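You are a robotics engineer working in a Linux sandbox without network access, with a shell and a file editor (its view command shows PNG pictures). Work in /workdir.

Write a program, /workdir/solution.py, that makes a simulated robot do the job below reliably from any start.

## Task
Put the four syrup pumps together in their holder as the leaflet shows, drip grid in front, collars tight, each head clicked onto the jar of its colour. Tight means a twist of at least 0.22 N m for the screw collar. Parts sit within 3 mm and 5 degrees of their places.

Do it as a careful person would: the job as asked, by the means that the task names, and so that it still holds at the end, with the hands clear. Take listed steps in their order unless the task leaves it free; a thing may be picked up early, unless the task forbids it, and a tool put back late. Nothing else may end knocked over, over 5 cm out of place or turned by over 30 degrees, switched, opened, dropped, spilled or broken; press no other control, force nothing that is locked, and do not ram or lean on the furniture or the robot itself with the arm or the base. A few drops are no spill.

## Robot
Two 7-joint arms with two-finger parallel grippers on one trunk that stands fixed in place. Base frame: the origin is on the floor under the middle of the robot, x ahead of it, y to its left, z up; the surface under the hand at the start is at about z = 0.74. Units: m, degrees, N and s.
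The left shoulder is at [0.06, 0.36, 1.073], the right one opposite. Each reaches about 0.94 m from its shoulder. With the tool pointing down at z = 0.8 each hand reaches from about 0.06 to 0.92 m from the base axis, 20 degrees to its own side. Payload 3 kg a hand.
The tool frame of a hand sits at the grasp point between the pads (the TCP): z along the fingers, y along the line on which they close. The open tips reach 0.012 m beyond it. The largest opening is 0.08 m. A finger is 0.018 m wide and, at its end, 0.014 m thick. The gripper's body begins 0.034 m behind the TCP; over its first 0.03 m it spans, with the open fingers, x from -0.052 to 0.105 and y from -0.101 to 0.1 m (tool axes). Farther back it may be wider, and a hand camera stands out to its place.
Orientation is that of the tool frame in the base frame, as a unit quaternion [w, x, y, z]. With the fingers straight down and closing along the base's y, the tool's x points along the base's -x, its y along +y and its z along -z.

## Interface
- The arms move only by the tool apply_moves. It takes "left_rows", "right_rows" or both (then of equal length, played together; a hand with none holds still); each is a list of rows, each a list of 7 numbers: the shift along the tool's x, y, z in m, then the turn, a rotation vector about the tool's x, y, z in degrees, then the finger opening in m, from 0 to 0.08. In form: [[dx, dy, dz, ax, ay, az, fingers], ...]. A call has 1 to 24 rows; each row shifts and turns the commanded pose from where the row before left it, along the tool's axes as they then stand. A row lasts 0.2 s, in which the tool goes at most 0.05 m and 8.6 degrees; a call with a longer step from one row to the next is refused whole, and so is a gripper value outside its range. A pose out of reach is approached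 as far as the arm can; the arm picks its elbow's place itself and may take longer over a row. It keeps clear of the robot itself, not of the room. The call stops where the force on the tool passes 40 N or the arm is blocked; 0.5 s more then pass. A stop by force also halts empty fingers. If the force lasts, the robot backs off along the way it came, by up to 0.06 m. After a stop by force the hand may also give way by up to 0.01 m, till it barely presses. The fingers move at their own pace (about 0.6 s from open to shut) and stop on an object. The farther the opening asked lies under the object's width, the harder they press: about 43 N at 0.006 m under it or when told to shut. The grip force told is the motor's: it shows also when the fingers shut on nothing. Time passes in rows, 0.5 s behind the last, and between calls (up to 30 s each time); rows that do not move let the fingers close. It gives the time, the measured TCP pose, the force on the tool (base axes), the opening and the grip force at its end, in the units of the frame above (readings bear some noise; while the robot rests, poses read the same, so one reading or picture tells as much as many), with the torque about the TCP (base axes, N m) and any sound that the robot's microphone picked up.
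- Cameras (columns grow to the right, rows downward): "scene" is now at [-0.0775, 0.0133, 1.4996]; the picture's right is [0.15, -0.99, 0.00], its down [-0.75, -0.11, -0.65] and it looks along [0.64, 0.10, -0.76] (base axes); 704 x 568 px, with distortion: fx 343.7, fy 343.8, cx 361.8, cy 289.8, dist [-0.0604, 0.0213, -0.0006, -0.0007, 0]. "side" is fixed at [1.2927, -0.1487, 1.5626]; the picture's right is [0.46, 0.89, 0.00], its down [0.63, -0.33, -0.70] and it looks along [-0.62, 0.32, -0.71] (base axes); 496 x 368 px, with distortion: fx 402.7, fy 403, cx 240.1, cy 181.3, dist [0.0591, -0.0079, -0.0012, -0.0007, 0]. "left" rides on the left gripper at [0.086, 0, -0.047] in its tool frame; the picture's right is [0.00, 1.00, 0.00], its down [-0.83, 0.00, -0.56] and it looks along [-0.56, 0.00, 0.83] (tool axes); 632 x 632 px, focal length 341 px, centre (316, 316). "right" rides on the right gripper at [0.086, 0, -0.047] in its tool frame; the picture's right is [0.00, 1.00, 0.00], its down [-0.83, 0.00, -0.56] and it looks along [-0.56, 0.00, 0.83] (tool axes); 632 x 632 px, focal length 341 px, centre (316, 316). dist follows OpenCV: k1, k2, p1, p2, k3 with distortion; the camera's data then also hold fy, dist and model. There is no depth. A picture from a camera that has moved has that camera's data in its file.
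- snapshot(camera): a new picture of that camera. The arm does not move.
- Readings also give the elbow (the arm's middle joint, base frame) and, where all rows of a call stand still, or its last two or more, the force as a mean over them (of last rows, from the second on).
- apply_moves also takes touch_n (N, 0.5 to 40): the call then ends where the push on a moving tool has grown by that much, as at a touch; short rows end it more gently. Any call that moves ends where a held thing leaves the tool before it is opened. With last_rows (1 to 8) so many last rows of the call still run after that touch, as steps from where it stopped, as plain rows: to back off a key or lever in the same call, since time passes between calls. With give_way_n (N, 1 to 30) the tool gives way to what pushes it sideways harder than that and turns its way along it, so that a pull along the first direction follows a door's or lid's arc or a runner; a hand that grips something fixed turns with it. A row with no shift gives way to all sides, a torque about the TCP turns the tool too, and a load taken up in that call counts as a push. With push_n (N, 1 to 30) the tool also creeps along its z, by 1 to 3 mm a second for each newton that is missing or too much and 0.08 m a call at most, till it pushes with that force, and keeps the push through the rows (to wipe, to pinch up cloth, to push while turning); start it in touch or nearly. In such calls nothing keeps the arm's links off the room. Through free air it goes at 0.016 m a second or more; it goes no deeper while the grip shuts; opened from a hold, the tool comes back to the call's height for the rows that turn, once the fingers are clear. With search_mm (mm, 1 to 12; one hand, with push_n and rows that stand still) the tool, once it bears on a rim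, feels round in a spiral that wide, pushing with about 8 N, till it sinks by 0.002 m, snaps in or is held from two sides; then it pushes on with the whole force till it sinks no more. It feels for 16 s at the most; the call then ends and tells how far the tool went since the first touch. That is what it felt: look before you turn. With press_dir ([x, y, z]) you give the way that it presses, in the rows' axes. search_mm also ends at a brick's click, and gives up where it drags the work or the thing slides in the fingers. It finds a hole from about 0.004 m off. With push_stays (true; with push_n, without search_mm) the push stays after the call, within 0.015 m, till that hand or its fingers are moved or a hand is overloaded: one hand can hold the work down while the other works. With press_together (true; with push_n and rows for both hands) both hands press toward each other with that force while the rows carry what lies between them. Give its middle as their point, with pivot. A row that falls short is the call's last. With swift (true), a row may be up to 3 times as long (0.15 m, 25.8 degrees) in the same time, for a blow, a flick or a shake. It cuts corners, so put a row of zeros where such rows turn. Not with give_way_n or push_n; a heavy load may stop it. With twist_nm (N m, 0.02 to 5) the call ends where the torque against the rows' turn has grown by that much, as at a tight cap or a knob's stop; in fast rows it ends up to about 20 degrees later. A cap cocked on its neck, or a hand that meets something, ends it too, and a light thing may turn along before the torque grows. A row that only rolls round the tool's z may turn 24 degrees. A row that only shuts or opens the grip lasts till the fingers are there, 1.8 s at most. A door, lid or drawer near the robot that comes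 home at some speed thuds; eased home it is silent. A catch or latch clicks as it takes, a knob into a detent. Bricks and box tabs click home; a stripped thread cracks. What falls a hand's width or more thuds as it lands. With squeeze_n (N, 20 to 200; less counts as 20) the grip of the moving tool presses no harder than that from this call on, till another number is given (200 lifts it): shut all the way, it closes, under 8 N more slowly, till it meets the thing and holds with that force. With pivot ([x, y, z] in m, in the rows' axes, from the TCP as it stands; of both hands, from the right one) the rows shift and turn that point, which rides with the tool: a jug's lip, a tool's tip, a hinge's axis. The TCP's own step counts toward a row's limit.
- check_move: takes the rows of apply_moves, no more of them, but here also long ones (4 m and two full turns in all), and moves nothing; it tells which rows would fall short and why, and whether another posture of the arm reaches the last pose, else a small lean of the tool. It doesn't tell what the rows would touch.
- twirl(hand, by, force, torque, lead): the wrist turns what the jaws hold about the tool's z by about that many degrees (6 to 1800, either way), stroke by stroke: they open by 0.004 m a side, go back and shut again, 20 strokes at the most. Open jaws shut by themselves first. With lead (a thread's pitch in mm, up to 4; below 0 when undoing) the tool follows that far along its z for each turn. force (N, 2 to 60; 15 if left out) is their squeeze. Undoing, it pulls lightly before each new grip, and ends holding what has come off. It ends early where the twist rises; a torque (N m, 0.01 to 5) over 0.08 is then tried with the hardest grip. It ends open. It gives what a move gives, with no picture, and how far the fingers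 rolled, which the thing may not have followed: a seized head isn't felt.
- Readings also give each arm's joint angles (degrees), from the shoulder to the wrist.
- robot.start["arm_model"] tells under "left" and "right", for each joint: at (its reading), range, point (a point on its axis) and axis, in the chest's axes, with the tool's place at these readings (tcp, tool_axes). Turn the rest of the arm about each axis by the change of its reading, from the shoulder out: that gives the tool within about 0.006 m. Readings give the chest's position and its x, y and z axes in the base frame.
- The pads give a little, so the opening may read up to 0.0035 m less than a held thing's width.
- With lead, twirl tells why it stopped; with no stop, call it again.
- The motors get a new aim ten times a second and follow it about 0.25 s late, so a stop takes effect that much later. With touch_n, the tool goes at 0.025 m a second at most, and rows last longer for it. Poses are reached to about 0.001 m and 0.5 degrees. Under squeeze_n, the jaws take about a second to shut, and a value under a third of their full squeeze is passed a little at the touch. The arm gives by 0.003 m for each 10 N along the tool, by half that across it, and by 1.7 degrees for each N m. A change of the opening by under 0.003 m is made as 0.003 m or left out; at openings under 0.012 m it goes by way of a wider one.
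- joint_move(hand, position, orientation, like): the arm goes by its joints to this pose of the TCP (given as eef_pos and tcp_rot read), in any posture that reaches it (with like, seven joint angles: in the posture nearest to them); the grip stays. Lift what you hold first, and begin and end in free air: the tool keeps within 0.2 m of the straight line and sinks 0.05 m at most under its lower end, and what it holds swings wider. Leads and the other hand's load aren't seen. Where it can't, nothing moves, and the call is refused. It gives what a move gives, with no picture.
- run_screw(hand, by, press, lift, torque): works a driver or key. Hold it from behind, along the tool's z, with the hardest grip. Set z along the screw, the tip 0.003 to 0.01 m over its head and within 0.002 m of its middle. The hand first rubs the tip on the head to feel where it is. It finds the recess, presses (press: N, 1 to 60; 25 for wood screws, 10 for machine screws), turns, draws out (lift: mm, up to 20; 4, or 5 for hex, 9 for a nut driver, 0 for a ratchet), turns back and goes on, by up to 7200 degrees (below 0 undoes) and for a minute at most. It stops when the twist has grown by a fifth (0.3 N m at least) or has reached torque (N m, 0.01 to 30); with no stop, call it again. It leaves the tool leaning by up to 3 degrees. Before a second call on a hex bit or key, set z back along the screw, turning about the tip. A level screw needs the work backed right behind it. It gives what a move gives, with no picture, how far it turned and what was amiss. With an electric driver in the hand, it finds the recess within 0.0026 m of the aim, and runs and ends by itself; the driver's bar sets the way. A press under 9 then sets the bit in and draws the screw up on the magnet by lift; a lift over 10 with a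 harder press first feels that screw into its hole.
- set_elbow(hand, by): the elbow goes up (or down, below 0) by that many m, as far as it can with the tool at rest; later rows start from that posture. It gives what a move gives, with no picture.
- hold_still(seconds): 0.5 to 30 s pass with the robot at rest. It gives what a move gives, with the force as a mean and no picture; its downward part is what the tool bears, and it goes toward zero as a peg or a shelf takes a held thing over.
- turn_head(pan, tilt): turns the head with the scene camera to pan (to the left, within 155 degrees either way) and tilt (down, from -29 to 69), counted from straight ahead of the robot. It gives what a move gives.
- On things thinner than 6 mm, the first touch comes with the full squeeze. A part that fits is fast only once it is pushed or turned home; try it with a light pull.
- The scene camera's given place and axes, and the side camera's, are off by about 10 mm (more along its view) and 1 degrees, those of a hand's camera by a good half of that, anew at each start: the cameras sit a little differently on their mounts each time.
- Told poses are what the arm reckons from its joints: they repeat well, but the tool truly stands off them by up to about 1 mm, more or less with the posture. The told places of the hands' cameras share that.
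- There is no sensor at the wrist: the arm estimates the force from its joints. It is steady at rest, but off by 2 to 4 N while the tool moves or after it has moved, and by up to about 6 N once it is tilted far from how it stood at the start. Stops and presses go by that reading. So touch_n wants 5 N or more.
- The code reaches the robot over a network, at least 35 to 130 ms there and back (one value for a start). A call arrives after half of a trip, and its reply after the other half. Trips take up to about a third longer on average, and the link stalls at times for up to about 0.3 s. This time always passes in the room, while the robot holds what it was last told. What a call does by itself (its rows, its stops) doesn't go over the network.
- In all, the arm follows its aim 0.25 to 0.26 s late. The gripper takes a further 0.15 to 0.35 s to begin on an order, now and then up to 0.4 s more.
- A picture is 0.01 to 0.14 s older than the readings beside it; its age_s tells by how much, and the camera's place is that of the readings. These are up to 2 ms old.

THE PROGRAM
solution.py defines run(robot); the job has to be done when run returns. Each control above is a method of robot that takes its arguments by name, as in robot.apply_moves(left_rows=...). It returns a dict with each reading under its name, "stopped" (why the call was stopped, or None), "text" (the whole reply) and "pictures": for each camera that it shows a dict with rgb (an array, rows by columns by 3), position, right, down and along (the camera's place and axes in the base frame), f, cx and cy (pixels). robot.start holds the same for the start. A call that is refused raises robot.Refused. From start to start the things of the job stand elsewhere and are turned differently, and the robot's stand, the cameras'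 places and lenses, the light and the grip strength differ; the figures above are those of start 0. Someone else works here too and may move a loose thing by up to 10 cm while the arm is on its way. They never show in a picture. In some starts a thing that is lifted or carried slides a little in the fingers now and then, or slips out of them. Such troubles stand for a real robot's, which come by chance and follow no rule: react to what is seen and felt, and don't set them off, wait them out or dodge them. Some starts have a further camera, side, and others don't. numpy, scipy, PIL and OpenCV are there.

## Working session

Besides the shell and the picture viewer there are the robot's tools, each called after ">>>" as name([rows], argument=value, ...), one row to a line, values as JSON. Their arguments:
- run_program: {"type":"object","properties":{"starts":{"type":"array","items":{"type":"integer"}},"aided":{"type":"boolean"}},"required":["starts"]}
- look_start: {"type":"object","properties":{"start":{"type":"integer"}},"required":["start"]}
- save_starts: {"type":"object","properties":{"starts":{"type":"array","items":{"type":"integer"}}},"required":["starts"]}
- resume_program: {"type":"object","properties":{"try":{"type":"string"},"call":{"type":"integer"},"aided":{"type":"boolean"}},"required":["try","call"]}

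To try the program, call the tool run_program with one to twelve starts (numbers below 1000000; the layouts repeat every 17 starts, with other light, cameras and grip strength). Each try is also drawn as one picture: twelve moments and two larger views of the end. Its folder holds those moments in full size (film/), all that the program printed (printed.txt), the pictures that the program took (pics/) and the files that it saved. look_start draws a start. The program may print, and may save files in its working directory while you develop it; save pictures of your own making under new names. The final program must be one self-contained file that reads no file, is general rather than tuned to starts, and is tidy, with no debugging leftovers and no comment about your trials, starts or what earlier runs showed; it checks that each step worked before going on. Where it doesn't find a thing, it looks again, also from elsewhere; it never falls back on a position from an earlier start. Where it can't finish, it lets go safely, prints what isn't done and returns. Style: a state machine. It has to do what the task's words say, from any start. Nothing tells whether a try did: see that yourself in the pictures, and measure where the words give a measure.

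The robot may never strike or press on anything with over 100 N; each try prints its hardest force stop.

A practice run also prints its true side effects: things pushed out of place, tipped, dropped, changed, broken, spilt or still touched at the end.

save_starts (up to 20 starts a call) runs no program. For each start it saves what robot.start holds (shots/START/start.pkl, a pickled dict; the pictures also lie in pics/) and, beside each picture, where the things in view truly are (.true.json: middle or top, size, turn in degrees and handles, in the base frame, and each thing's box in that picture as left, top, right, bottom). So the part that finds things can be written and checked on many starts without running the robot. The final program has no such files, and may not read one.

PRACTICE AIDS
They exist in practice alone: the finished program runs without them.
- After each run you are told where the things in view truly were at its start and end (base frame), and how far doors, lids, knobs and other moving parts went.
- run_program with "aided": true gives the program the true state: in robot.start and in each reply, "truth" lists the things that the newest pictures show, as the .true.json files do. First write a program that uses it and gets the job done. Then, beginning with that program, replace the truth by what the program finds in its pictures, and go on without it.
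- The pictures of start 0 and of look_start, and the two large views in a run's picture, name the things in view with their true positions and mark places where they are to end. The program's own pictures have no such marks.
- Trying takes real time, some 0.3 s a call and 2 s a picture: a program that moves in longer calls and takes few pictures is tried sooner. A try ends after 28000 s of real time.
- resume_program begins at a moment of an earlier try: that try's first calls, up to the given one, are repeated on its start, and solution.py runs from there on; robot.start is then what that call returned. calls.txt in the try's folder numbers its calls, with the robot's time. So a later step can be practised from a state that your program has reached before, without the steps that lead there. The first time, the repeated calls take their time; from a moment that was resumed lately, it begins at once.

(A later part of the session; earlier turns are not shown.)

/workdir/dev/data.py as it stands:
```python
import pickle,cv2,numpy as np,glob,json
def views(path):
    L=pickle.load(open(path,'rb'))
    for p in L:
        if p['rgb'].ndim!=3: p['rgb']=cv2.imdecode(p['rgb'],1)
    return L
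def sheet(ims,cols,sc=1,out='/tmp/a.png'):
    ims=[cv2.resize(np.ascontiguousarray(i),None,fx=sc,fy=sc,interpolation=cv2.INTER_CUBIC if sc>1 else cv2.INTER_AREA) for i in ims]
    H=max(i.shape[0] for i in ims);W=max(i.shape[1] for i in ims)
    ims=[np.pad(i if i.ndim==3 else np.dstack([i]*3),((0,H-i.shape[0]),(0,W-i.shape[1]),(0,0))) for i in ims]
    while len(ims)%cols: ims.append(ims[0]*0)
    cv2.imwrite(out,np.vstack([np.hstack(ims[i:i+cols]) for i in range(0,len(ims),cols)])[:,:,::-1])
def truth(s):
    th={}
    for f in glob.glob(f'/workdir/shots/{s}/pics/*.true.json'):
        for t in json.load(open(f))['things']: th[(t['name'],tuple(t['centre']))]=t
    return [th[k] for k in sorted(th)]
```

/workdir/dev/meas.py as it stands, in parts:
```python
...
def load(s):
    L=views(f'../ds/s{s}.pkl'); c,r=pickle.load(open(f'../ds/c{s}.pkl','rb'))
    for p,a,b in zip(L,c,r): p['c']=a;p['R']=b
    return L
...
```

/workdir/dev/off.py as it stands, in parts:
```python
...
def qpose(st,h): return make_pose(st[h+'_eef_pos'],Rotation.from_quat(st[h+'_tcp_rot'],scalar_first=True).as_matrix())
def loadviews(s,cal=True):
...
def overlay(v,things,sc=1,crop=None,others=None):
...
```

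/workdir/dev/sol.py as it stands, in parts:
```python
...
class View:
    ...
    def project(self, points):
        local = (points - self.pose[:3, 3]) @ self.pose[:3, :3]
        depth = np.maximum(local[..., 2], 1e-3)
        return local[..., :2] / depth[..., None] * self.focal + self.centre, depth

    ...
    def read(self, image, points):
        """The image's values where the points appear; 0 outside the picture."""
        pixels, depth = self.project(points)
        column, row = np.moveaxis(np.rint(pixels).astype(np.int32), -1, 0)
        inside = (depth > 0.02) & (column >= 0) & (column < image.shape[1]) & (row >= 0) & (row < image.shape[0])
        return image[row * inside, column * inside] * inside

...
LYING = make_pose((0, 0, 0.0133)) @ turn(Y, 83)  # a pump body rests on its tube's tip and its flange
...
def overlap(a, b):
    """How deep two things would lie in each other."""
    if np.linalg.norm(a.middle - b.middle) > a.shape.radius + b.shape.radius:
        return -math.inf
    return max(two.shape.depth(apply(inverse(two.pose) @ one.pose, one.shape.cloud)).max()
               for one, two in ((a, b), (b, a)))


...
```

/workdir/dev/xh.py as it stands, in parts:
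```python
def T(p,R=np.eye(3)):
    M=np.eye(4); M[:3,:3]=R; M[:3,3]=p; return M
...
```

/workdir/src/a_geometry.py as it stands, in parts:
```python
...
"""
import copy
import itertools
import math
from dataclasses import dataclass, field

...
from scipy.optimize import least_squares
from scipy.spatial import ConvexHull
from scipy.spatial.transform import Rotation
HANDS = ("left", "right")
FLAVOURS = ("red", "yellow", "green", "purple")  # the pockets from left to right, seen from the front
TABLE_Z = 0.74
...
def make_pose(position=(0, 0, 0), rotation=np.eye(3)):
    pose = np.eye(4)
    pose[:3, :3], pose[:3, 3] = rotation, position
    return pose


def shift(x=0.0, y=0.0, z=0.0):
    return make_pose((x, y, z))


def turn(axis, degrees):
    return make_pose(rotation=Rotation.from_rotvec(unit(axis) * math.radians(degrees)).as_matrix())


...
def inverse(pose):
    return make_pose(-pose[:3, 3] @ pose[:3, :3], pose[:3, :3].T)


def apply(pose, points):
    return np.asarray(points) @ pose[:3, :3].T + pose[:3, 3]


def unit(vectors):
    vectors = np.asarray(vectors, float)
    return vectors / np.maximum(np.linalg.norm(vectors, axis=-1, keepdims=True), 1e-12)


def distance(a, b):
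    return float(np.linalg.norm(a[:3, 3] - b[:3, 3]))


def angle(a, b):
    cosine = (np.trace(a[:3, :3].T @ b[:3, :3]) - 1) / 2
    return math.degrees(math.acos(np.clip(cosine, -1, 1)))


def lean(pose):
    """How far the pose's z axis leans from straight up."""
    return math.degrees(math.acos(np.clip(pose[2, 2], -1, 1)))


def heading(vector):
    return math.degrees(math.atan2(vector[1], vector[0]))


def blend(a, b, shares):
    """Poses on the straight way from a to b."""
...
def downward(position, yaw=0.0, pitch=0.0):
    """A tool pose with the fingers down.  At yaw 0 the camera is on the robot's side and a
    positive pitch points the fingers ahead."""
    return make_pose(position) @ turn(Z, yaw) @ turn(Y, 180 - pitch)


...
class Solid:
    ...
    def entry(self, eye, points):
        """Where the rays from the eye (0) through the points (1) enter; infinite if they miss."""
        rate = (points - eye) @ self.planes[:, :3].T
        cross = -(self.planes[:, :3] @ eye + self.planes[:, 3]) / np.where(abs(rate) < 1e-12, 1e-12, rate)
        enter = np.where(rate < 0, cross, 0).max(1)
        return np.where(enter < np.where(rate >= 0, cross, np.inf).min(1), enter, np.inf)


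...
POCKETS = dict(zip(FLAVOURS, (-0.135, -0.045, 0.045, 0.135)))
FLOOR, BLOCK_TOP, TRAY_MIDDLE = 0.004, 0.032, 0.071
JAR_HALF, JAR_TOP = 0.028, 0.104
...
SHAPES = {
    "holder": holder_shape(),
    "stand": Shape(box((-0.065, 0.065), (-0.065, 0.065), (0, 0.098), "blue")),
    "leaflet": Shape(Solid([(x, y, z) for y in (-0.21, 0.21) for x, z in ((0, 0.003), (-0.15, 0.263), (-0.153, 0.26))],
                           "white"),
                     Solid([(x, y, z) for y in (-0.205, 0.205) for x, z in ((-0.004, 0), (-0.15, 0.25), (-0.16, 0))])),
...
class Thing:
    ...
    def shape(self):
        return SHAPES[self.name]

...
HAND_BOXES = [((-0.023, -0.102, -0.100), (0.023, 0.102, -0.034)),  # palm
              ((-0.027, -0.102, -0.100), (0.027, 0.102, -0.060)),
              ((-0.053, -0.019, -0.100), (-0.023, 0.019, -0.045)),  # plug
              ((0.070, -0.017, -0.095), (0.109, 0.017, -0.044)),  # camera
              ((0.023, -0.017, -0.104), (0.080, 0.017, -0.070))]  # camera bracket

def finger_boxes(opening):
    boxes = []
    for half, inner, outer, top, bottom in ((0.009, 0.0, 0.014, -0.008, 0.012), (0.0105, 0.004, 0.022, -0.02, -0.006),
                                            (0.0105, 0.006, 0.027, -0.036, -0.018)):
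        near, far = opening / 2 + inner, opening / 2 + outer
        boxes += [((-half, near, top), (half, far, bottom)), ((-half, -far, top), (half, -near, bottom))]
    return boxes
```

```bash
cd /workdir && cat > src/e_plan.py <<'E'


# ---------------------------------------------------------------- arms and clearance

TIGHT, CLEAR = 0.002, 0.012  # the least gaps at work and on the way
LINK_RADIUS = 0.07
LOOK_Z = 0.89  # an empty hand travels and looks from here or higher, above every loose thing


class Arm:
    """The kinematics of one arm, for many poses at once."""

    def __init__(self, model, chest):
        self.at, self.limits = np.radians(model["at"]), np.radians(model["range"]).T
        self.limits[0, 3] = math.radians(38)  # a straighter elbow follows badly
        self.axes, self.points = unit(model["axis"]) @ chest[:3, :3].T, apply(chest, model["point"])
        self.tool = chest @ make_pose(model["tcp"], Rotation.from_matrix(np.transpose(model["tool_axes"])).as_matrix())

    def forward(self, joints):
        """The tool's places and axes, and the joints' places and axes."""
        rotation, origin, points, axes = np.tile(np.eye(3), (len(joints), 1, 1)), np.zeros(3), [], []
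        for point, axis, change in zip(self.points, self.axes, (joints - self.at).T[..., None, None]):
            points.append(origin + rotation @ point)
            axes.append(rotation @ axis)
            cross = np.cross(np.eye(3), axis)
            rotation = rotation @ (np.eye(3) + np.sin(change) * cross + (1 - np.cos(change)) * (cross @ cross))
            origin = points[-1] - rotation @ point
        return origin + rotation @ self.tool[:3, 3], rotation @ self.tool[:3, :3], np.stack(points, 1), np.stack(axes, 1)

    def solve(self, poses):
        """For each pose: the joint angles with the elbow up, how strained they are (infinite out
        of reach), and the middles of balls that cover forearm and wrist."""
        goal, aim = poses[:, :3, 3], poses[:, :3, :3]
        flange = goal - 0.21 * aim[..., 2]
        joints = np.tile(np.radians([0, 15, 0, 100, 0, 60, 0]), (len(poses), 1))
        joints[:, 0] = self.axes[0, 2] * np.arctan2(*(flange - self.points[0]).T[1::-1])
        joints[:, 6] = np.sign(self.axes[6] @ self.tool[:3, 2]) * spin(self.forward(joints)[1].swapaxes(1, 2) @ aim)
        for _ in range(16):
            place, rotation, points, axes = self.forward(joints)
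            error = np.c_[goal - place, 0.15 * np.cross(rotation, aim, axis=1).sum(2)]
            rates = np.concatenate([np.cross(axes, place[:, None] - points), 0.3 * axes], axis=2)
            pull = joints * (0, 0, -0.3, 0, -0.1, 0, 0)
            rest = error[..., None] - rates.swapaxes(1, 2) @ pull[..., None]
            step = pull + (rates @ np.linalg.solve(rates.swapaxes(1, 2) @ rates + 1e-4 * np.eye(6), rest))[..., 0]
            joints += step / np.maximum(1, abs(step).max(1, keepdims=True) / 0.4)
        middle = self.limits[:, 6].mean()
        joints[:, 6] = (joints[:, 6] - middle + math.pi) % (2 * math.pi) - math.pi + middle
        margin = np.degrees(np.minimum(joints - self.limits[0], self.limits[1] - joints))
        strain = ((np.maximum(0, 1 - margin / 25) ** 2).sum(1) + np.maximum(0, 1 - abs(joints[:, 5]) / 0.45) ** 2
                  + 0.4 * (joints[:, [2, 4]] ** 2).sum(1))
        strain[(margin.min(1) < 4) | (np.linalg.norm(error, axis=1) > 0.003)] = np.inf
        wrist, forearm, side = points[:, 5], points[:, 3] - points[:, 5], 0.06 * axes[:, 5]
        balls = [flange, *(wrist + share * forearm for share in (0, 0.25, 0.5, 0.75, 1)),
                 *(wrist + share * forearm + sign * side for share in (0, 0.25) for sign in (-1, 1))]
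        return joints, strain, np.stack(balls, 1)


def spin(rotations):
    """The part of rotations that is a turn about z, in radians."""
    return np.arctan2(rotations[..., 1, 0] - rotations[..., 0, 1], rotations[..., 0, 0] + rotations[..., 1, 1])


class Room:
    """The things that a hand, its arm and its load must keep clear of."""

    def __init__(self, things):
        self.cloud = np.vstack([apply(thing.pose, thing.shape.cloud) for thing in things if thing.pose is not None])
        self.tree = KDTree(self.cloud)
        self.rows = np.ascontiguousarray(self.cloud.T, np.float32)

    def gap(self, pose, boxes):
        """How far boxes that ride on a pose stay from the things, up to CLEAR."""
        low, high = np.array(boxes, np.float32).swapaxes(0, 1)[..., None]
        pose = pose.astype(np.float32)
        local = pose[:3, :3].T @ (self.rows - pose[:3, 3:])
        local = local[:, ((local > low.min(0) - CLEAR) & (local < high.max(0) + CLEAR)).all(0)]
        outside = np.maximum(low - local, local - high)
        return (np.linalg.norm(np.maximum(outside, 0), axis=1) + np.minimum(outside.max(1), 0)).min(initial=CLEAR)

    def fits_arm(self, balls):
        return (balls[..., 2].min() > TABLE_Z + LINK_RADIUS + CLEAR
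                and np.isinf(self.tree.query(balls, distance_upper_bound=LINK_RADIUS + CLEAR)[0]).all())


def height_of(pose, boxes):
    """How far boxes that ride on a pose stay above the table."""
    return pose[2, 3] + (np.array(boxes) * pose[2, :3]).min(1).sum(1).min() - TABLE_Z


def raised(tool, by):
    """A tool pose higher up, such that the fingers slide off what stands between them."""
    up = Z - tool[2, 1] * tool[:3, 1]
    return shift(*(by * up / up[2])) @ tool


def hover(tool):
    return shift(z=max(LOOK_Z - tool[2, 3], 0.07) - 0.03) @ raised(tool, 0.03)


def arc(a, b, long_way):
    """Poses from a to b, turning about the vertical the short or the long way round."""
    yaw = math.degrees(spin(b[:3, :3] @ a[:3, :3].T))
    yaw -= long_way * math.copysign(360, yaw)
    shares = np.linspace(0, 1, 2 + int(max(distance(a, b) / 0.02, max(abs(yaw), angle(a, b)) / 6)))
    poses = blend(a, make_pose(b[:3, 3], (turn(Z, -yaw) @ b)[:3, :3]), shares)
    poses[:, :3, :3] = Rotation.from_rotvec(np.outer(shares * math.radians(yaw), Z)).as_matrix() @ poses[:, :3, :3]
    return poses


# ---------------------------------------------------------------- grasps and seats

SYMMETRY = {"grid": 180, "jar": 90, "body": 15, "collar": 15, "head": 360}  # turns about z that change nothing
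SEAT_Z = {"grid": FLOOR, "jar": FLOOR, "body": 0.093, "collar": 0.101, "head": 0.140}  # a collar's on the thread's start
AIM_RISE = {"grid": 0.045, "jar": 0.045, "body": 0.108, "collar": 0.068, "head": 0.030}  # where a part is still clear
GRID_DROP = 0.0175  # the holder's block keeps the fingers from going lower


@dataclass(eq=False)
class Grasp:
    pose: np.ndarray  # the tool's, in the thing's frame
    width: float
    cost: float
    fitting: bool = True  # whether it can bring the part into its seat

    @property
    def opening(self):
        return self.width + 0.014


@functools.cache
def grasps(name):
    """The ways to hold a part.  The fingertips of a leaning hand end as deep as a straight one's."""
    thing, found = Thing(name, np.eye(4)), []
    if thing.kind == "body":
        sites = ((0.051, 0.0114, 0.0), (0.056, 0.0114, 0.6), (-0.001, 0.022, 0.0), (-0.009, 0.022, 0.2),
                 (-0.042, 0.008, 1.0), (-0.064, 0.008, 2.0))
        for (along, width, cost), pitch, back in itertools.product(sites, range(-150, 151, 15), (0, 0.003, 0.006)):
            pose = downward((0, 0, along), 0, pitch) @ shift(z=-back)
            found.append(Grasp(pose, width, cost + 120 * back, along > 0 and abs(pitch) < 91))
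        yaws = range(0, 360, 15)
    else:
        tip, width, most, yaws = {"grid": (0.013, 0.050, 30, (90, 270)), "jar": (0.068, 0.056, 50, range(0, 360, 90)),
                                  "collar": (0.012, 0.044, 40, range(0, 360, 15)),
                                  "head": (0.005, 0.032, 50, (0, 180, 25, 155, 205, 335))}[thing.kind]
        for pitch in range(-most, most + 1, 10):
            height = tip + 0.012 * math.cos(math.radians(pitch)) + 0.009 * math.sin(math.radians(abs(pitch)))
            for aside in (0, -0.03, 0.03) if thing.kind == "grid" else (0,):
                found.append(Grasp(downward((aside, 0, height), 0, pitch), width, abs(pitch) / 30 + 30 * abs(aside)))
    own, odd = Room([thing]), 0.4 * (thing.kind == "head")
    return [Grasp(turn(Z, yaw) @ grasp.pose, grasp.width, grasp.cost + odd * bool(yaw % 180), grasp.fitting)
            for grasp in found if own.gap(turn(Z, yaws[0]) @ grasp.pose, HAND_BOXES) > 0.003
            and own.gap(turn(Z, yaws[0]) @ grasp.pose, finger_boxes(grasp.width + 0.003)) > 0.0005 for yaw in yaws]


def squared(thing, pose):
    """The same pose, but a round thing rolled about its axis so that its y lies level."""
    return pose @ turn(Z, heading(pose[2, :3])) if SYMMETRY[thing.kind] < 90 and lean(pose) > 20 else pose


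def corner_first(target, grasp):
    """A jar's poses into its pocket: it dips one corner in, finds the pocket's corner with it,
    and straightens up there."""
    stiff = target[:3, :3] @ np.rint(grasp.pose[:3, 1])
    soft = np.cross(stiff, Z)
    corner = make_pose(target[:3, 3] + JAR_HALF * (soft + stiff))
    steps = ((-4, -4, 8, 8), (-4, -4, -4.5, 8), (3, -2, -4.5, 8), (3, 2.5, -4.5, 8), (3.4, 2.5, -4.5, 6), (3.8, 2.5, -4.5, 4),
             (4.2, 2.5, -4.5, 2), (4.5, 2.5, -4.5, 0), (4.5, 2, -7, 0), (0, 0, -12, 0))  # mm from the rim's corner, lean
    return [shift(*((a * soft + b * stiff + up * Z) / 1000 + (BLOCK_TOP - FLOOR) * Z)) @ corner
            @ turn(np.cross(Z, soft + stiff), tilt) @ inverse(corner) @ target for a, b, up, tilt in steps]


# ---------------------------------------------------------------- planning

@dataclass(eq=False)
class Move:
    """A hand's work: the poses in which it does it and, if it moves a thing, how and where to."""
    hand: str
    poses: list
    opening: float
    cost: float = 0.0
    thing: Thing = None
    grasp: Grasp = None
    target: np.ndarray = None
    seat: str = None  # a flavour or "tray"; None if the thing is put on the table

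    @property
    def aim(self):
        """The tool's pose just above the target."""
        return shift(z=AIM_RISE[self.thing.kind] if self.seat else 0.025) @ self.target @ self.grasp.pose


class Planner:
    """Finds moves among the things as they stand now."""

    def __init__(self, arms, things, table, moved=None):
        self.arms, self.table, self.thing = arms, table, moved
        self.room = Room([thing for thing in things if thing is not moved])
        self.whole = Room(things)

    def rank(self, moves, most):
        """The best of the moves that the arms reach and have room for."""
        able = []
        for hand, arm in self.arms.items():
            own = [move for move in moves if move.hand == hand and move.poses[0][2, 2] < 0.1
                   and abs(move.poses[0][2, 1]) < 0.4
                   and np.linalg.norm(apply(move.poses[0], -0.21 * Z) - arm.points[0]) < 0.83]
            if own:
                _, strain, balls = arm.solve(np.array([pose for move in own for pose in move.poses]))
                ends = np.cumsum([len(move.poses) for move in own])[:-1]
                for move, strains, links in zip(own, np.split(strain, ends), np.split(balls, ends)):
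                    tool = move.poses[0]
                    able.append((move.cost + strains.max() + 1.5 * (1 + tool[2, 2]) + 3 * abs(tool[2, 1]), move, links))
        found = []
        for cost, move, links in sorted(able, key=lambda entry: entry[0]):
            if len(found) >= most and cost > found[most - 1].cost or math.isinf(cost):
                break
            boxes, gap = HAND_BOXES + finger_boxes(move.opening), CLEAR
            if height_of(move.poses[0], boxes) < TIGHT or height_of(move.poses[0], HAND_BOXES) < 0.005:
                continue
            for pose in move.poses:
                gap = min(gap, self.room.gap(pose, boxes)) if gap >= TIGHT else gap
            if gap >= TIGHT and self.room.fits_arm(links):
                bisect.insort(found, replace(move, cost=cost + 1.5 * (1 - gap / CLEAR) ** 2), key=lambda entry: entry.cost)
        return found[:most]

    def holds(self, pose, fitting):
        """The moves that take the thing where it has this pose."""
        pose, moves = squared(self.thing, pose), []
        for grasp in grasps(self.thing.name):
            tool = pose @ grasp.pose
            if tool[2, 2] < -0.4 and abs(tool[2, 1]) < 0.4 and (grasp.fitting or not fitting):
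                poses = [tool, raised(tool, 0.03), hover(tool)]
                moves += [Move(hand, poses, grasp.opening, grasp.cost, self.thing, grasp) for hand in HANDS]
        return self.rank(moves, 160)

    def placings(self, holds, targets):
        """The moves that bring the held thing to one of the targets, pairs of seat and pose."""
        kind, moves = self.thing.kind, []
        turns = [turn(Z, yaw) for yaw in range(0, 360, SYMMETRY[kind])]
        for hold, (seat, pose), variant in itertools.product(holds, targets, turns):
            move = replace(hold, target=pose @ variant, seat=seat)
            tool = shift(z=GRID_DROP * (seat == "tray")) @ move.target @ move.grasp.pose
            if tool[2, 2] < 0.1 and abs(tool[2, 1]) < 0.3:
                swing = abs(spin(tool[:3, :3] @ hold.poses[0][:3, :3].T))
                move.poses, move.cost = [tool, move.aim], hold.cost + 0.1 * swing + 0.5 * distance(tool, hold.poses[0])
                if seat and kind == "jar":
                    move.poses.append(corner_first(move.target, move.grasp)[3] @ move.grasp.pose)
                moves.append(move)
        return self.rank(moves, 4)

    def carry(self, move, start):
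        """The way of the loaded hand from a pose to where it aims."""
        return self.way(move.hand, start, move.aim, move.opening, move)

    def way(self, hand, start, end, opening, load=None):
        """Legs that lead up, across and down from one tool pose to another, as low as is safe."""
        boxes, arm = HAND_BOXES + finger_boxes(opening), self.arms[hand]
        room, riders = self.whole, [(np.eye(4), boxes)]
        if load:
            room = self.room
            riders.append((inverse(load.grasp.pose), [(solid.low, solid.high) for solid in self.thing.shape.solids]))
        lowest = min(start[2, 3], end[2, 3])
        for height, back in itertools.product(np.arange(lowest if load else max(lowest, LOOK_Z), 1.2, 0.025), (0, 0.1)):
            a, b = (shift(*(back * unit((arm.points[0] - pose[:3, 3]) * (1, 1, 0)) * (height > pose[2, 3] + 0.1)))
                    @ shift(z=max(0, height - pose[2, 3])) @ pose for pose in (start, end))
            if back and height < lowest + 0.1:
                continue
            for long_way in (False, True):
                legs = [arc(start, a, False), arc(a, b, long_way), arc(b, end, False)]
                poses = np.vstack(legs)
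                joints, strain, balls = arm.solve(poses)
                if np.isinf(strain[2:]).any() or abs(np.diff(joints, axis=0)).max() > 0.6:
                    continue
                slanted = np.vstack([legs[1], legs[0][2:], legs[2][:-2]]) if back else legs[1]
                if (room.fits_arm(balls[2:]) and all(room.gap(pose, boxes) > TIGHT for pose in (*legs[0][2:], *legs[2]))
                        and all(min(room.gap(pose @ at, parts), height_of(pose @ at, parts)) >= CLEAR
                                for pose in slanted for at, parts in riders)):
                    return legs
                break
        return None

    def transfers(self, pose, targets, holds=None):
        """Pairs of a move that takes the thing and one that sets it down, with a way between."""
        holds = self.holds(pose, any(seat for seat, _ in targets)) if holds is None else holds
        for first in range(0, len(holds), 12):
            for placing in self.placings(holds[first:first + 12], targets):
                hold = next(hold for hold in holds if hold.grasp is placing.grasp and hold.hand == placing.hand)
                if self.carry(placing, hold.poses[1]):
                    yield hold, placing

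    def patches(self, goal):
        """Free places on the table, the handiest for the way to a goal first, with the thing's
        poses on each."""
        thing = self.thing
        spots = np.array([spot for spot in itertools.product(np.arange(0.3, 0.9, 0.02), np.arange(-0.6, 0.6, 0.02))])
        room = np.minimum(KDTree(self.room.cloud[:, :2]).query(spots)[0],
                          [cv2.pointPolygonTest(self.table, tuple(spot), True) - 0.04 for spot in spots]) - thing.shape.radius
        cost = (np.linalg.norm(spots - thing.middle[:2], axis=1) + np.linalg.norm(spots - goal[:2], axis=1)
                + 6 * np.maximum(0, 0.07 - room) + 2 * np.maximum(0, abs(spots[:, 0] - 0.55) - 0.1))
        cost[room < 0.02] = np.inf
        while np.isfinite(cost.min()):
            spot = spots[cost.argmin()]
            cost[np.linalg.norm(spots - spot, axis=1) < 0.1] = np.inf
            rest = LYING if thing.kind == "body" else np.eye(4)
            yaws = range(0, 360 if thing.kind == "body" else SYMMETRY[thing.kind], 30)
            yield [(None, shift(*spot, TABLE_Z) @ turn(Z, yaw) @ rest) for yaw in yaws]

    def relays(self, seats, holds=None):
        """Transfers to a free place from which the thing can be brought to one of the seats."""
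        holds = self.holds(self.thing.pose, False) if holds is None else holds
        for targets in itertools.islice(self.patches(np.mean([pose[:3, 3] for _, pose in seats], axis=0)), 8):
            for hold, placing in itertools.islice(self.transfers(self.thing.pose, targets, holds), 3):
                if next(self.transfers(placing.target, seats), None):
                    yield hold, placing
E
python - <<'E'
s=open('/workdir/src/a_geometry.py').read()
s=s.replace("import copy\nimport itertools","import bisect\nimport copy\nimport enum\nimport functools\nimport itertools").replace("from dataclasses import dataclass, field","from dataclasses import dataclass, replace").replace("import ConvexHull","import ConvexHull, KDTree")
s=s.replace("""              ((0.023, -0.017, -0.104), (0.080, 0.017, -0.070))]  # camera bracket""","""              ((0.023, -0.017, -0.104), (0.080, 0.017, -0.070)),  # camera bracket
              ((-0.046, -0.046, -0.210), (0.046, 0.046, -0.100)),  # last link
              ((-0.030, -0.095, -0.155), (0.030, 0.095, -0.100))]""")
open('/workdir/src/a_geometry.py','w').write(s)
E
cd dev; cat > p1.py <<'E'
from off import *
np.set_printoptions(precision=3,suppress=True,linewidth=170)
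def world(s):
    st=pickle.load(open(f'../shots/{s}/start.pkl','rb')); chest=make_pose(st['chest position'],np.transpose(st['chest axes']))
    arms={h:Arm(st['arm_model'][h],chest) for h in HANDS}
    return arms,[Thing(n,p) for n,p in pickle.load(open(f'../ds/w{s}.pkl','rb'))],pickle.load(open(f'../ds/tab{s}.pkl','rb'))
def desc(m):
    t=m.poses[0]; return '%s lean%.0f roll%.0f c%.1f'%(m.hand[0],180-lean(t),np.degrees(np.arcsin(t[2,1])),m.cost)
if __name__=='__main__':
  for s in map(int,sys.argv[1:]):
    arms,K,tab=world(s); H=K[0]; t0=time.time(); out=[]
    def seats(kind,free,name):
        if kind=='grid': return [('tray',H.pose@shift(TRAY_MIDDLE,0,FLOOR))]
        return [(f,H.pose@shift(0,POCKETS[f],SEAT_Z[kind])) for f in free if kind in('body','collar') or name.startswith(f)]
    G=[k for k in K if k.kind=='grid'][0]
    for b in [k for k in K if k.kind=='body']:
        low=Thing('body',shift(z=-0.004)@b.pose)
        loc=apply(inverse(H.pose)@b.pose,b.shape.cloud)
        if overlap(low,G)>0 or ((loc[:,0]>-0.04)&(loc[:,0]<0.104)&(abs(loc[:,1])<0.183)).any():
            r=next(Planner(arms,K,tab,b).relays(seats('body',FLAVOURS,'body')),None)
            if r: b.pose=r[1].target; out.append('aside[%s s%.0f]'%(desc(r[0]),r[0].grasp.pose[2,3]*1e3))
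            else: out.append('ASIDE FAIL %s'%b.middle)
    for kind in SYMMETRY:
        free=list(FLAVOURS); todo=[k for k in K if k.kind==kind]; out.append('\n  '+kind)
        while todo:
            r=None
            for t in todo:
                r=next(Planner(arms,K,tab,t).transfers(t.pose,seats(kind,free,t.name)),None)
                if r: break
            if r:
                t.pose=r[1].target; todo.remove(t); free=[f for f in free if f!=r[1].seat]; out.append('[%s > %s]'%(desc(r[0]),desc(r[1])[2:]))
                if kind=='collar': t.pose=shift(z=-0.006)@t.pose
                continue
            for t in todo:
                r=next(Planner(arms,K,tab,t).relays(seats(kind,free,t.name)),None)
                if r: break
            if r: t.pose=r[1].target; out.append('RELAY[%s s%.0f]'%(desc(r[0]),r[0].grasp.pose[2,3]*1e3))
            else: out.append('FAIL %s'%[t.middle for t in todo]); break
    print(s,*out,'t %.0f'%(time.time()-t0),flush=True)
E
python - <<'E'
from p1 import *
arms,K,tab=world(3)
print({n:len(SHAPES[n].cloud) for n in SHAPES})
for p in pickle.load(open('../ds/s3.pkl','rb'))[:18:3]:
    h=p['hand']; j,s,b=arms[h].solve(qpose(p['state'],h)[None]); print(h,np.degrees(j[0]).round(0),s,p['state'][h+'_joint angles'])
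for n in ('grid','red jar','body','collar','red head'): t=time.time(); print(n,len(grasps(n)),time.time()-t)
E
python p1.py 0
```

```text
{'holder': 6787, 'stand': 5122, 'leaflet': 5209, 'grid': 1150, 'collar': 398, 'body': 749, 'open pads': 132, 'red jar': 1852, 'yellow jar': 1852, 'green jar': 1852, 'purple jar': 1852, 'red head': 441, 'yellow head': 441, 'green head': 441, 'purple head': 441}
left [-15. -14.   0. 130.  -4.  78. -14.] [0.002] [-6.1, -14.1, -8.4, 130.4, -5.5, 78.3, -12.0]
right [ 23. -10.  -0. 126.   6.  78.  21.] [0.004] [14.5, -10.2, 7.8, 126.3, 7.2, 77.8, 19.6]
left [-10.  21.  -0.  88.  -2.  82. -10.] [0.] [-10.4, 20.6, -0.1, 87.7, -1.6, 81.6, -10.1]
right [ -3.  24.  -0.  85.  -0.  71. -83.] [0.] [-9.8, 23.8, 8.0, 84.8, -3.6, 71.5, -81.2]
left [  18.   25.   -1.   86.   -5.   68. -101.] [0.003] [0.6, 26.2, 20.7, 85.8, -14.8, 69.4, -95.5]
right [ 20.   2.   0. 118.   0.  61. -40.] [0.] [5.4, 1.9, 14.9, 117.8, -0.6, 60.8, -39.5]
grid 36 0.004005908966064453
red jar 44 0.004558563232421875
body 5664 0.13094258308410645
collar 216 0.004234790802001953
red head 60 0.0031812191009521484
0 aside[r lean22 roll-0 c1.7 s2] aside[l lean12 roll-0 c2.4 s58] ASIDE FAIL [0.698 0.017 0.757] 
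  grid FAIL [array([0.846, 0.101, 0.75 ])] 
  jar [l lean10 roll0 c0.8 > lean10 roll0 c0.9] [l lean0 roll0 c0.0 > lean0 roll0 c0.1] [l lean30 roll0 c1.3 > lean30 roll0 c2.6] [l lean10 roll0 c0.4 > lean10 roll0 c1.1] 
  body [r lean23 roll-0 c0.1 > lean60 roll0 c1.5] [r lean23 roll-0 c0.2 > lean60 roll0 c1.8] [l lean38 roll-0 c0.4 > lean45 roll0 c1.2] FAIL [array([0.698, 0.017, 0.757])] 
  collar [l lean0 roll0 c0.0 > lean0 roll0 c0.6] [l lean0 roll0 c0.0 > lean0 roll0 c0.7] [r lean0 roll0 c0.0 > lean0 roll0 c0.2] [l lean20 roll0 c0.9 > lean20 roll0 c1.6] 
  head [l lean0 roll0 c0.0 > lean0 roll0 c0.1] [l lean0 roll0 c0.1 > lean0 roll0 c0.3] [l lean0 roll0 c0.4 > lean0 roll0 c0.6] [l lean10 roll0 c0.6 > lean10 roll0 c1.0] t 9
```

```bash
cd /workdir/dev; (python p1.py 1 2 3 4 5 6 7 8 > /tmp/o1 2>&1 & python p1.py 9 10 11 12 13 14 15 16 > /tmp/o2 2>&1; wait); cat /tmp/o1 /tmp/o2 | sed -E 's/\[[lr] lean[0-9]+ roll-?[0-9]+ c[0-9.]+ > lean[0-9]+ roll-?[0-9]+ c([0-9.]+)\]/\1/g' | tr -d '\n' | sed -E 's/ t ([0-9]+)([0-9]) /t\1\n\2 /g; s/  +/ /g'
```

```text
1 ASIDE FAIL [0.718 0.05 0.776] grid 3.1 jar 0.1 0.1 0.7 1.3 body 4.1 FAIL [array([0.718, 0.05 , 0.776]), array([ 0.935, -0.288, 0.752]), array([ 0.776, -0.407, 0.751])] collar 0.1 0.2 0.3 1.2 head 0.5 0.3 0.3 1.1t14
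2 ASIDE FAIL [ 0.57 -0.024 0.759] grid 1.4 jar 0.1 0.1 1.5 0.4 body 1.3 1.3 RELAY[l lean7 roll0 c0.8 s-9] 1.2 FAIL [array([ 0.57 , -0.024, 0.759])] collar 0.7 0.2 0.8 0.7 head 0.6 0.4 0.2 0.7t17
3 ASIDE FAIL [ 0.67 -0.096 0.777] ASIDE FAIL [0.587 0.058 0.756] grid FAIL [array([0.752, 0.075, 0.75 ])] jar 0.2 0.1 0.3 0.4 body 1.2 FAIL [array([ 0.917, -0.235, 0.752]), array([ 0.67 , -0.096, 0.777]), array([0.587, 0.058, 0.756])] collar 0.2 0.1 1.2 0.8 head 0.3 0.5 0.2 0.3t16
4 grid 2.0 jar 0.1 0.1 2.8 1.2 body 2.6 1.8 1.5 FAIL [array([ 0.708, -0.272, 0.753])] collar 0.7 1.2 0.6 0.8 head 1.1 0.2 0.2 1.4t6
5 ASIDE FAIL [0.597 0.011 0.759] grid 1.3 jar 0.1 0.1 0.2 0.2 body FAIL [array([ 0.866, -0.169, 0.752]), array([ 0.757, -0.295, 0.752]), array([ 0.713, -0.056, 0.753]), array([0.597, 0.011, 0.759])] collar 0.2 0.6 0.2 0.2 head 0.7 0.6 0.5 0.3t10
6 aside[r lean0 roll0 c1.6 s-11] aside[r lean8 roll-0 c1.4 s53] grid 1.1 jar 0.2 0.1 0.4 0.3 body 2.2 1.5 RELAY[r lean7 roll-0 c0.4 s-1] 2.4 FAIL [array([ 0.627, -0.102, 0.752])] collar 0.3 0.8 0.6 0.7 head 0.6 0.2 0.2 0.7t12
7 grid 1.3 jar 0.1 0.1 0.3 0.4 body 1.5 2.4 1.6 FAIL [array([ 0.832, -0.026, 0.752])] collar 0.1 0.7 2.0 1.3 head 0.6 0.6 1.5 0.3t6
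8 grid 1.0 jar 0.1 0.1 0.5 0.9 body 1.6 RELAY[l lean7 roll-0 c0.5 s-1] 2.9 FAIL [array([0.919, 0.455, 0.75 ]), array([0.919, 0.455, 0.75 ])] collar 0.6 0.2 0.6 1.0 head 0.5 0.3 1.3 0.8t6
9 ASIDE FAIL [0.632 0.184 0.813] ASIDE FAIL [0.597 0.006 0.758] grid FAIL [array([0.723, 0.162, 0.75 ])] jar 0.5 1.6 1.0 0.3 body 0.0 RELAY[l lean8 roll-0 c0.4 s-1] 1.2 FAIL [array([ 0.857, -0.177, 0.753]), array([0.597, 0.006, 0.758])] collar 0.2 0.8 0.2 0.7 head 0.2 0.3 0.6 0.5t181
0 grid FAIL [array([0.756, 0.149, 0.75 ])] jar 0.7 0.2 0.6 0.3 body 3.7 1.9 1.3 FAIL [array([ 0.653, -0.07 , 0.758])] collar 0.9 0.8 0.7 1.5 head 0.6 0.2 0.4 0.3t81
1 aside[l lean3 roll0 c1.6 s-1] grid 1.1 jar 0.6 0.1 0.9 0.5 body 1.2 1.7 RELAY[r lean7 roll0 c0.8 s-1] 1.3 FAIL [array([ 0.812, -0.174, 0.753])] collar 0.3 0.7 1.0 1.9 head 0.5 0.6 0.2 0.3t101
2 grid FAIL [array([0.731, 0.115, 0.75 ])] jar 0.1 0.1 0.3 0.3 body 2.0 1.3 1.6 FAIL [array([ 0.908, -0.18 , 0.753])] collar 1.4 0.6 0.7 0.8 head 0.5 0.5 0.3 0.7t61
3 grid 2.8 jar 0.3 0.1 0.8 1.3 body 1.6 1.5 FAIL [array([ 0.707, -0.228, 0.751]), array([ 0.9 , -0.297, 0.752])] collar 0.4 0.7 0.8 1.1 head 0.4 0.5 0.3 1.2t51
4 ASIDE FAIL [0.71 0.092 0.758] grid FAIL [array([ 0.568, -0.082, 0.75 ])] jar 0.2 0.2 0.8 0.3 body 1.3 2.0 FAIL [array([0.483, 0.218, 0.752]), array([0.71 , 0.092, 0.758])] collar 0.2 0.2 0.6 1.1 head 0.1 1.1 0.2 0.5t91
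5 grid FAIL [array([0.801, 0.002, 0.75 ])] jar 0.1 0.1 1.6 1.2 body 1.4 2.1 RELAY[r lean5 roll-0 c0.7 s-9] 1.8 FAIL [array([ 0.882, -0.319, 0.753])] collar 0.3 0.7 0.9 1.3 head 0.2 0.5 0.2 1.3t61
6 grid FAIL [array([ 0.732, -0.084, 0.75 ])] jar 0.3 0.7 0.5 1.2 body 5.2 1.4 1.9 4.8 collar 0.7 0.8 0.8 0.8 head 0.1 0.4 1.0 0.3 t 7
```

```bash
cd /workdir/dev; cat > top.py <<'E'
from off import *
CC={'red':(220,40,40),'yellow':(230,190,30),'green':(40,170,70),'purple':(140,70,200),'blue':(50,90,220),'white':(245,245,245),'black':(20,20,20),'metal':(255,120,255),None:(140,140,150)}
def top(K,lo=(0.3,-0.62),hi=(1.0,0.35),sc=520,tool=None,text=''):
    im=np.zeros((int((hi[0]-lo[0])*sc),int((hi[1]-lo[1])*sc),3),np.uint8); im[:]=(110,80,50)
    px=lambda P:np.rint(np.c_[(hi[1]-P[:,1])*sc,(hi[0]-P[:,0])*sc]).astype(np.int32)
    S=[(apply(t.pose,s.corners),s.colour,t) for t in K if t.pose is not None for s in t.shape.solids]
    for P,c,t in sorted(S,key=lambda e:e[0][:,2].max()+0.05*(e[2].kind=='body')):
        col=CC[c] if c or t.kind!='holder' else (lambda g:(g,g,g))(int(70+3000*(P[:,2].max()-.74)))
        cv2.fillConvexPoly(im,cv2.convexHull(px(P)),col if t.kind!='leaflet' else (170,200,200))
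    if tool is not None:
        for l,h in HAND_BOXES[:5]+finger_boxes(tool[1]): cv2.polylines(im,[cv2.convexHull(px(apply(tool[0],list(itertools.product(*zip(l,h))))))],True,(0,255,255))
    for y in (0.36,-0.36): cv2.circle(im,tuple(px(np.array([[0.06,y]]))[0].tolist()),int(0.79*sc),(0,0,0))
    cv2.putText(im,text,(4,18),0,.7,(255,255,0),2); return np.pad(im,((1,1),(1,1),(0,0)))
if __name__=='__main__':
    ims=[]
    for s in map(int,sys.argv[1:]):
        K=[Thing(n,p) for n,p in pickle.load(open(f'../ds/w{s}.pkl','rb'))]
        y=np.mean([k.middle[1] for k in K if k.kind in('body','holder','stand')])
        ims.append(top(K,(0.42,y-0.42),(1.0,y+0.42),text=str(s)))
    sheet(ims,4)
E
python top.py 0 1 2 3 4 5 6 7 9 10 11 12 13 14 15 16
```

```text
(no output)
```

View /tmp/a.png

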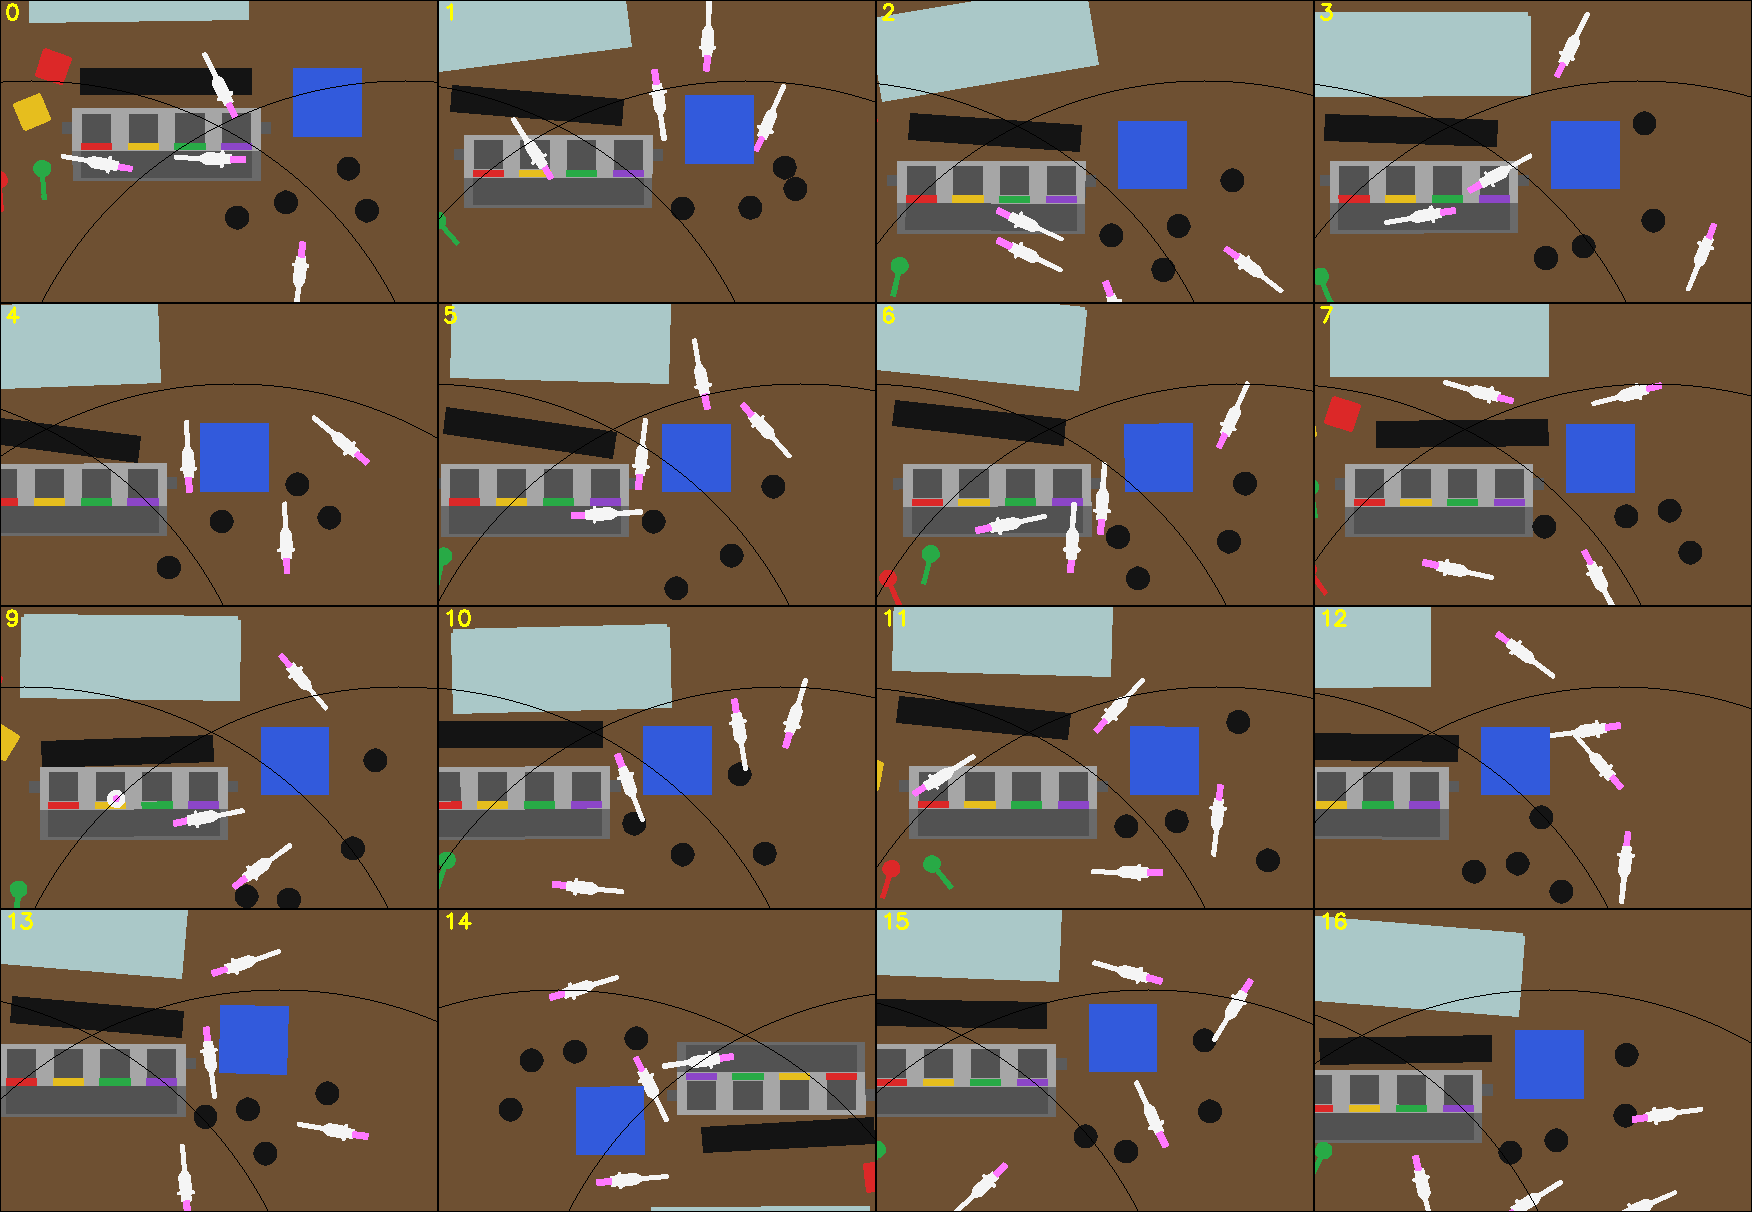

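```bash
cd /workdir/dev; python - <<'E'
from off import *
ims=[]
for s in range(17):
    K=[Thing(n,p) for n,p in pickle.load(open(f'../ds/w{s}.pkl','rb'))]; H,L=K[0],K[1]; G=[k for k in K if k.kind=='grid'][0]
    g=G.pose if G.pose[:3,0]@H.pose[:3,0]>0 else G.pose@turn(Z,180)
    f=apply(inverse(H.pose)@g,[(0.025,y,0) for y in (-0.15,0,0.15)]); b=apply(inverse(L.pose)@g,[(-0.025,y,0) for y in (-0.15,0,0.15)])
    print(s,'to holder',np.round((-0.037-f[:,0])*1e3),'dy',round(f[1,1]*1e3),'to leaflet',np.round(b[:,0]*1e3))
    if s in(9,10,16):
        V,m=loadviews(s); W=sorted(V,key=lambda v:np.linalg.norm(v.project(G.middle)[0]-[316,200])/600+v.project(G.middle)[1])
        ims.append(overlay(W[0],[],2,(G.middle,280)))
sheet(ims,3)
E
```

```text
0 to holder [27. 27. 27.] dy -1 to leaflet [91. 92. 94.]
1 to holder [45. 33. 22.] dy -43 to leaflet [34. 65. 96.]
2 to holder [42. 31. 21.] dy 4 to leaflet [ 35.  70. 106.]
3 to holder [39. 34. 30.] dy -26 to leaflet [36. 41. 46.]
4 to holder [43. 24.  5.] dy -40 to leaflet [ 50.  75. 101.]
5 to holder [57. 35. 13.] dy -14 to leaflet [61. 78. 96.]
6 to holder [73. 55. 38.] dy -38 to leaflet [55. 57. 59.]
7 to holder [33. 34. 36.] dy 44 to leaflet [87. 85. 83.]
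8 to holder [31. 45. 59.] dy 0 to leaflet [79. 69. 60.]
9 to holder [ 0.  6. 11.] dy -11 to leaflet [85. 77. 69.]
10 to holder [38. 38. 38.] dy 0 to leaflet [15. 19. 23.]
11 to holder [84. 70. 55.] dy -41 to leaflet [51. 61. 72.]
12 to holder [14. 13. 11.] dy 33 to leaflet [90. 92. 94.]
13 to holder [40. 28. 15.] dy 8 to leaflet [62. 62. 63.]
14 to holder [ 7. 15. 23.] dy -31 to leaflet [121. 113. 106.]
15 to holder [36. 34. 32.] dy -3 to leaflet [48. 44. 41.]
16 to holder [13. 15. 18.] dy 35 to leaflet [70. 56. 42.]
```

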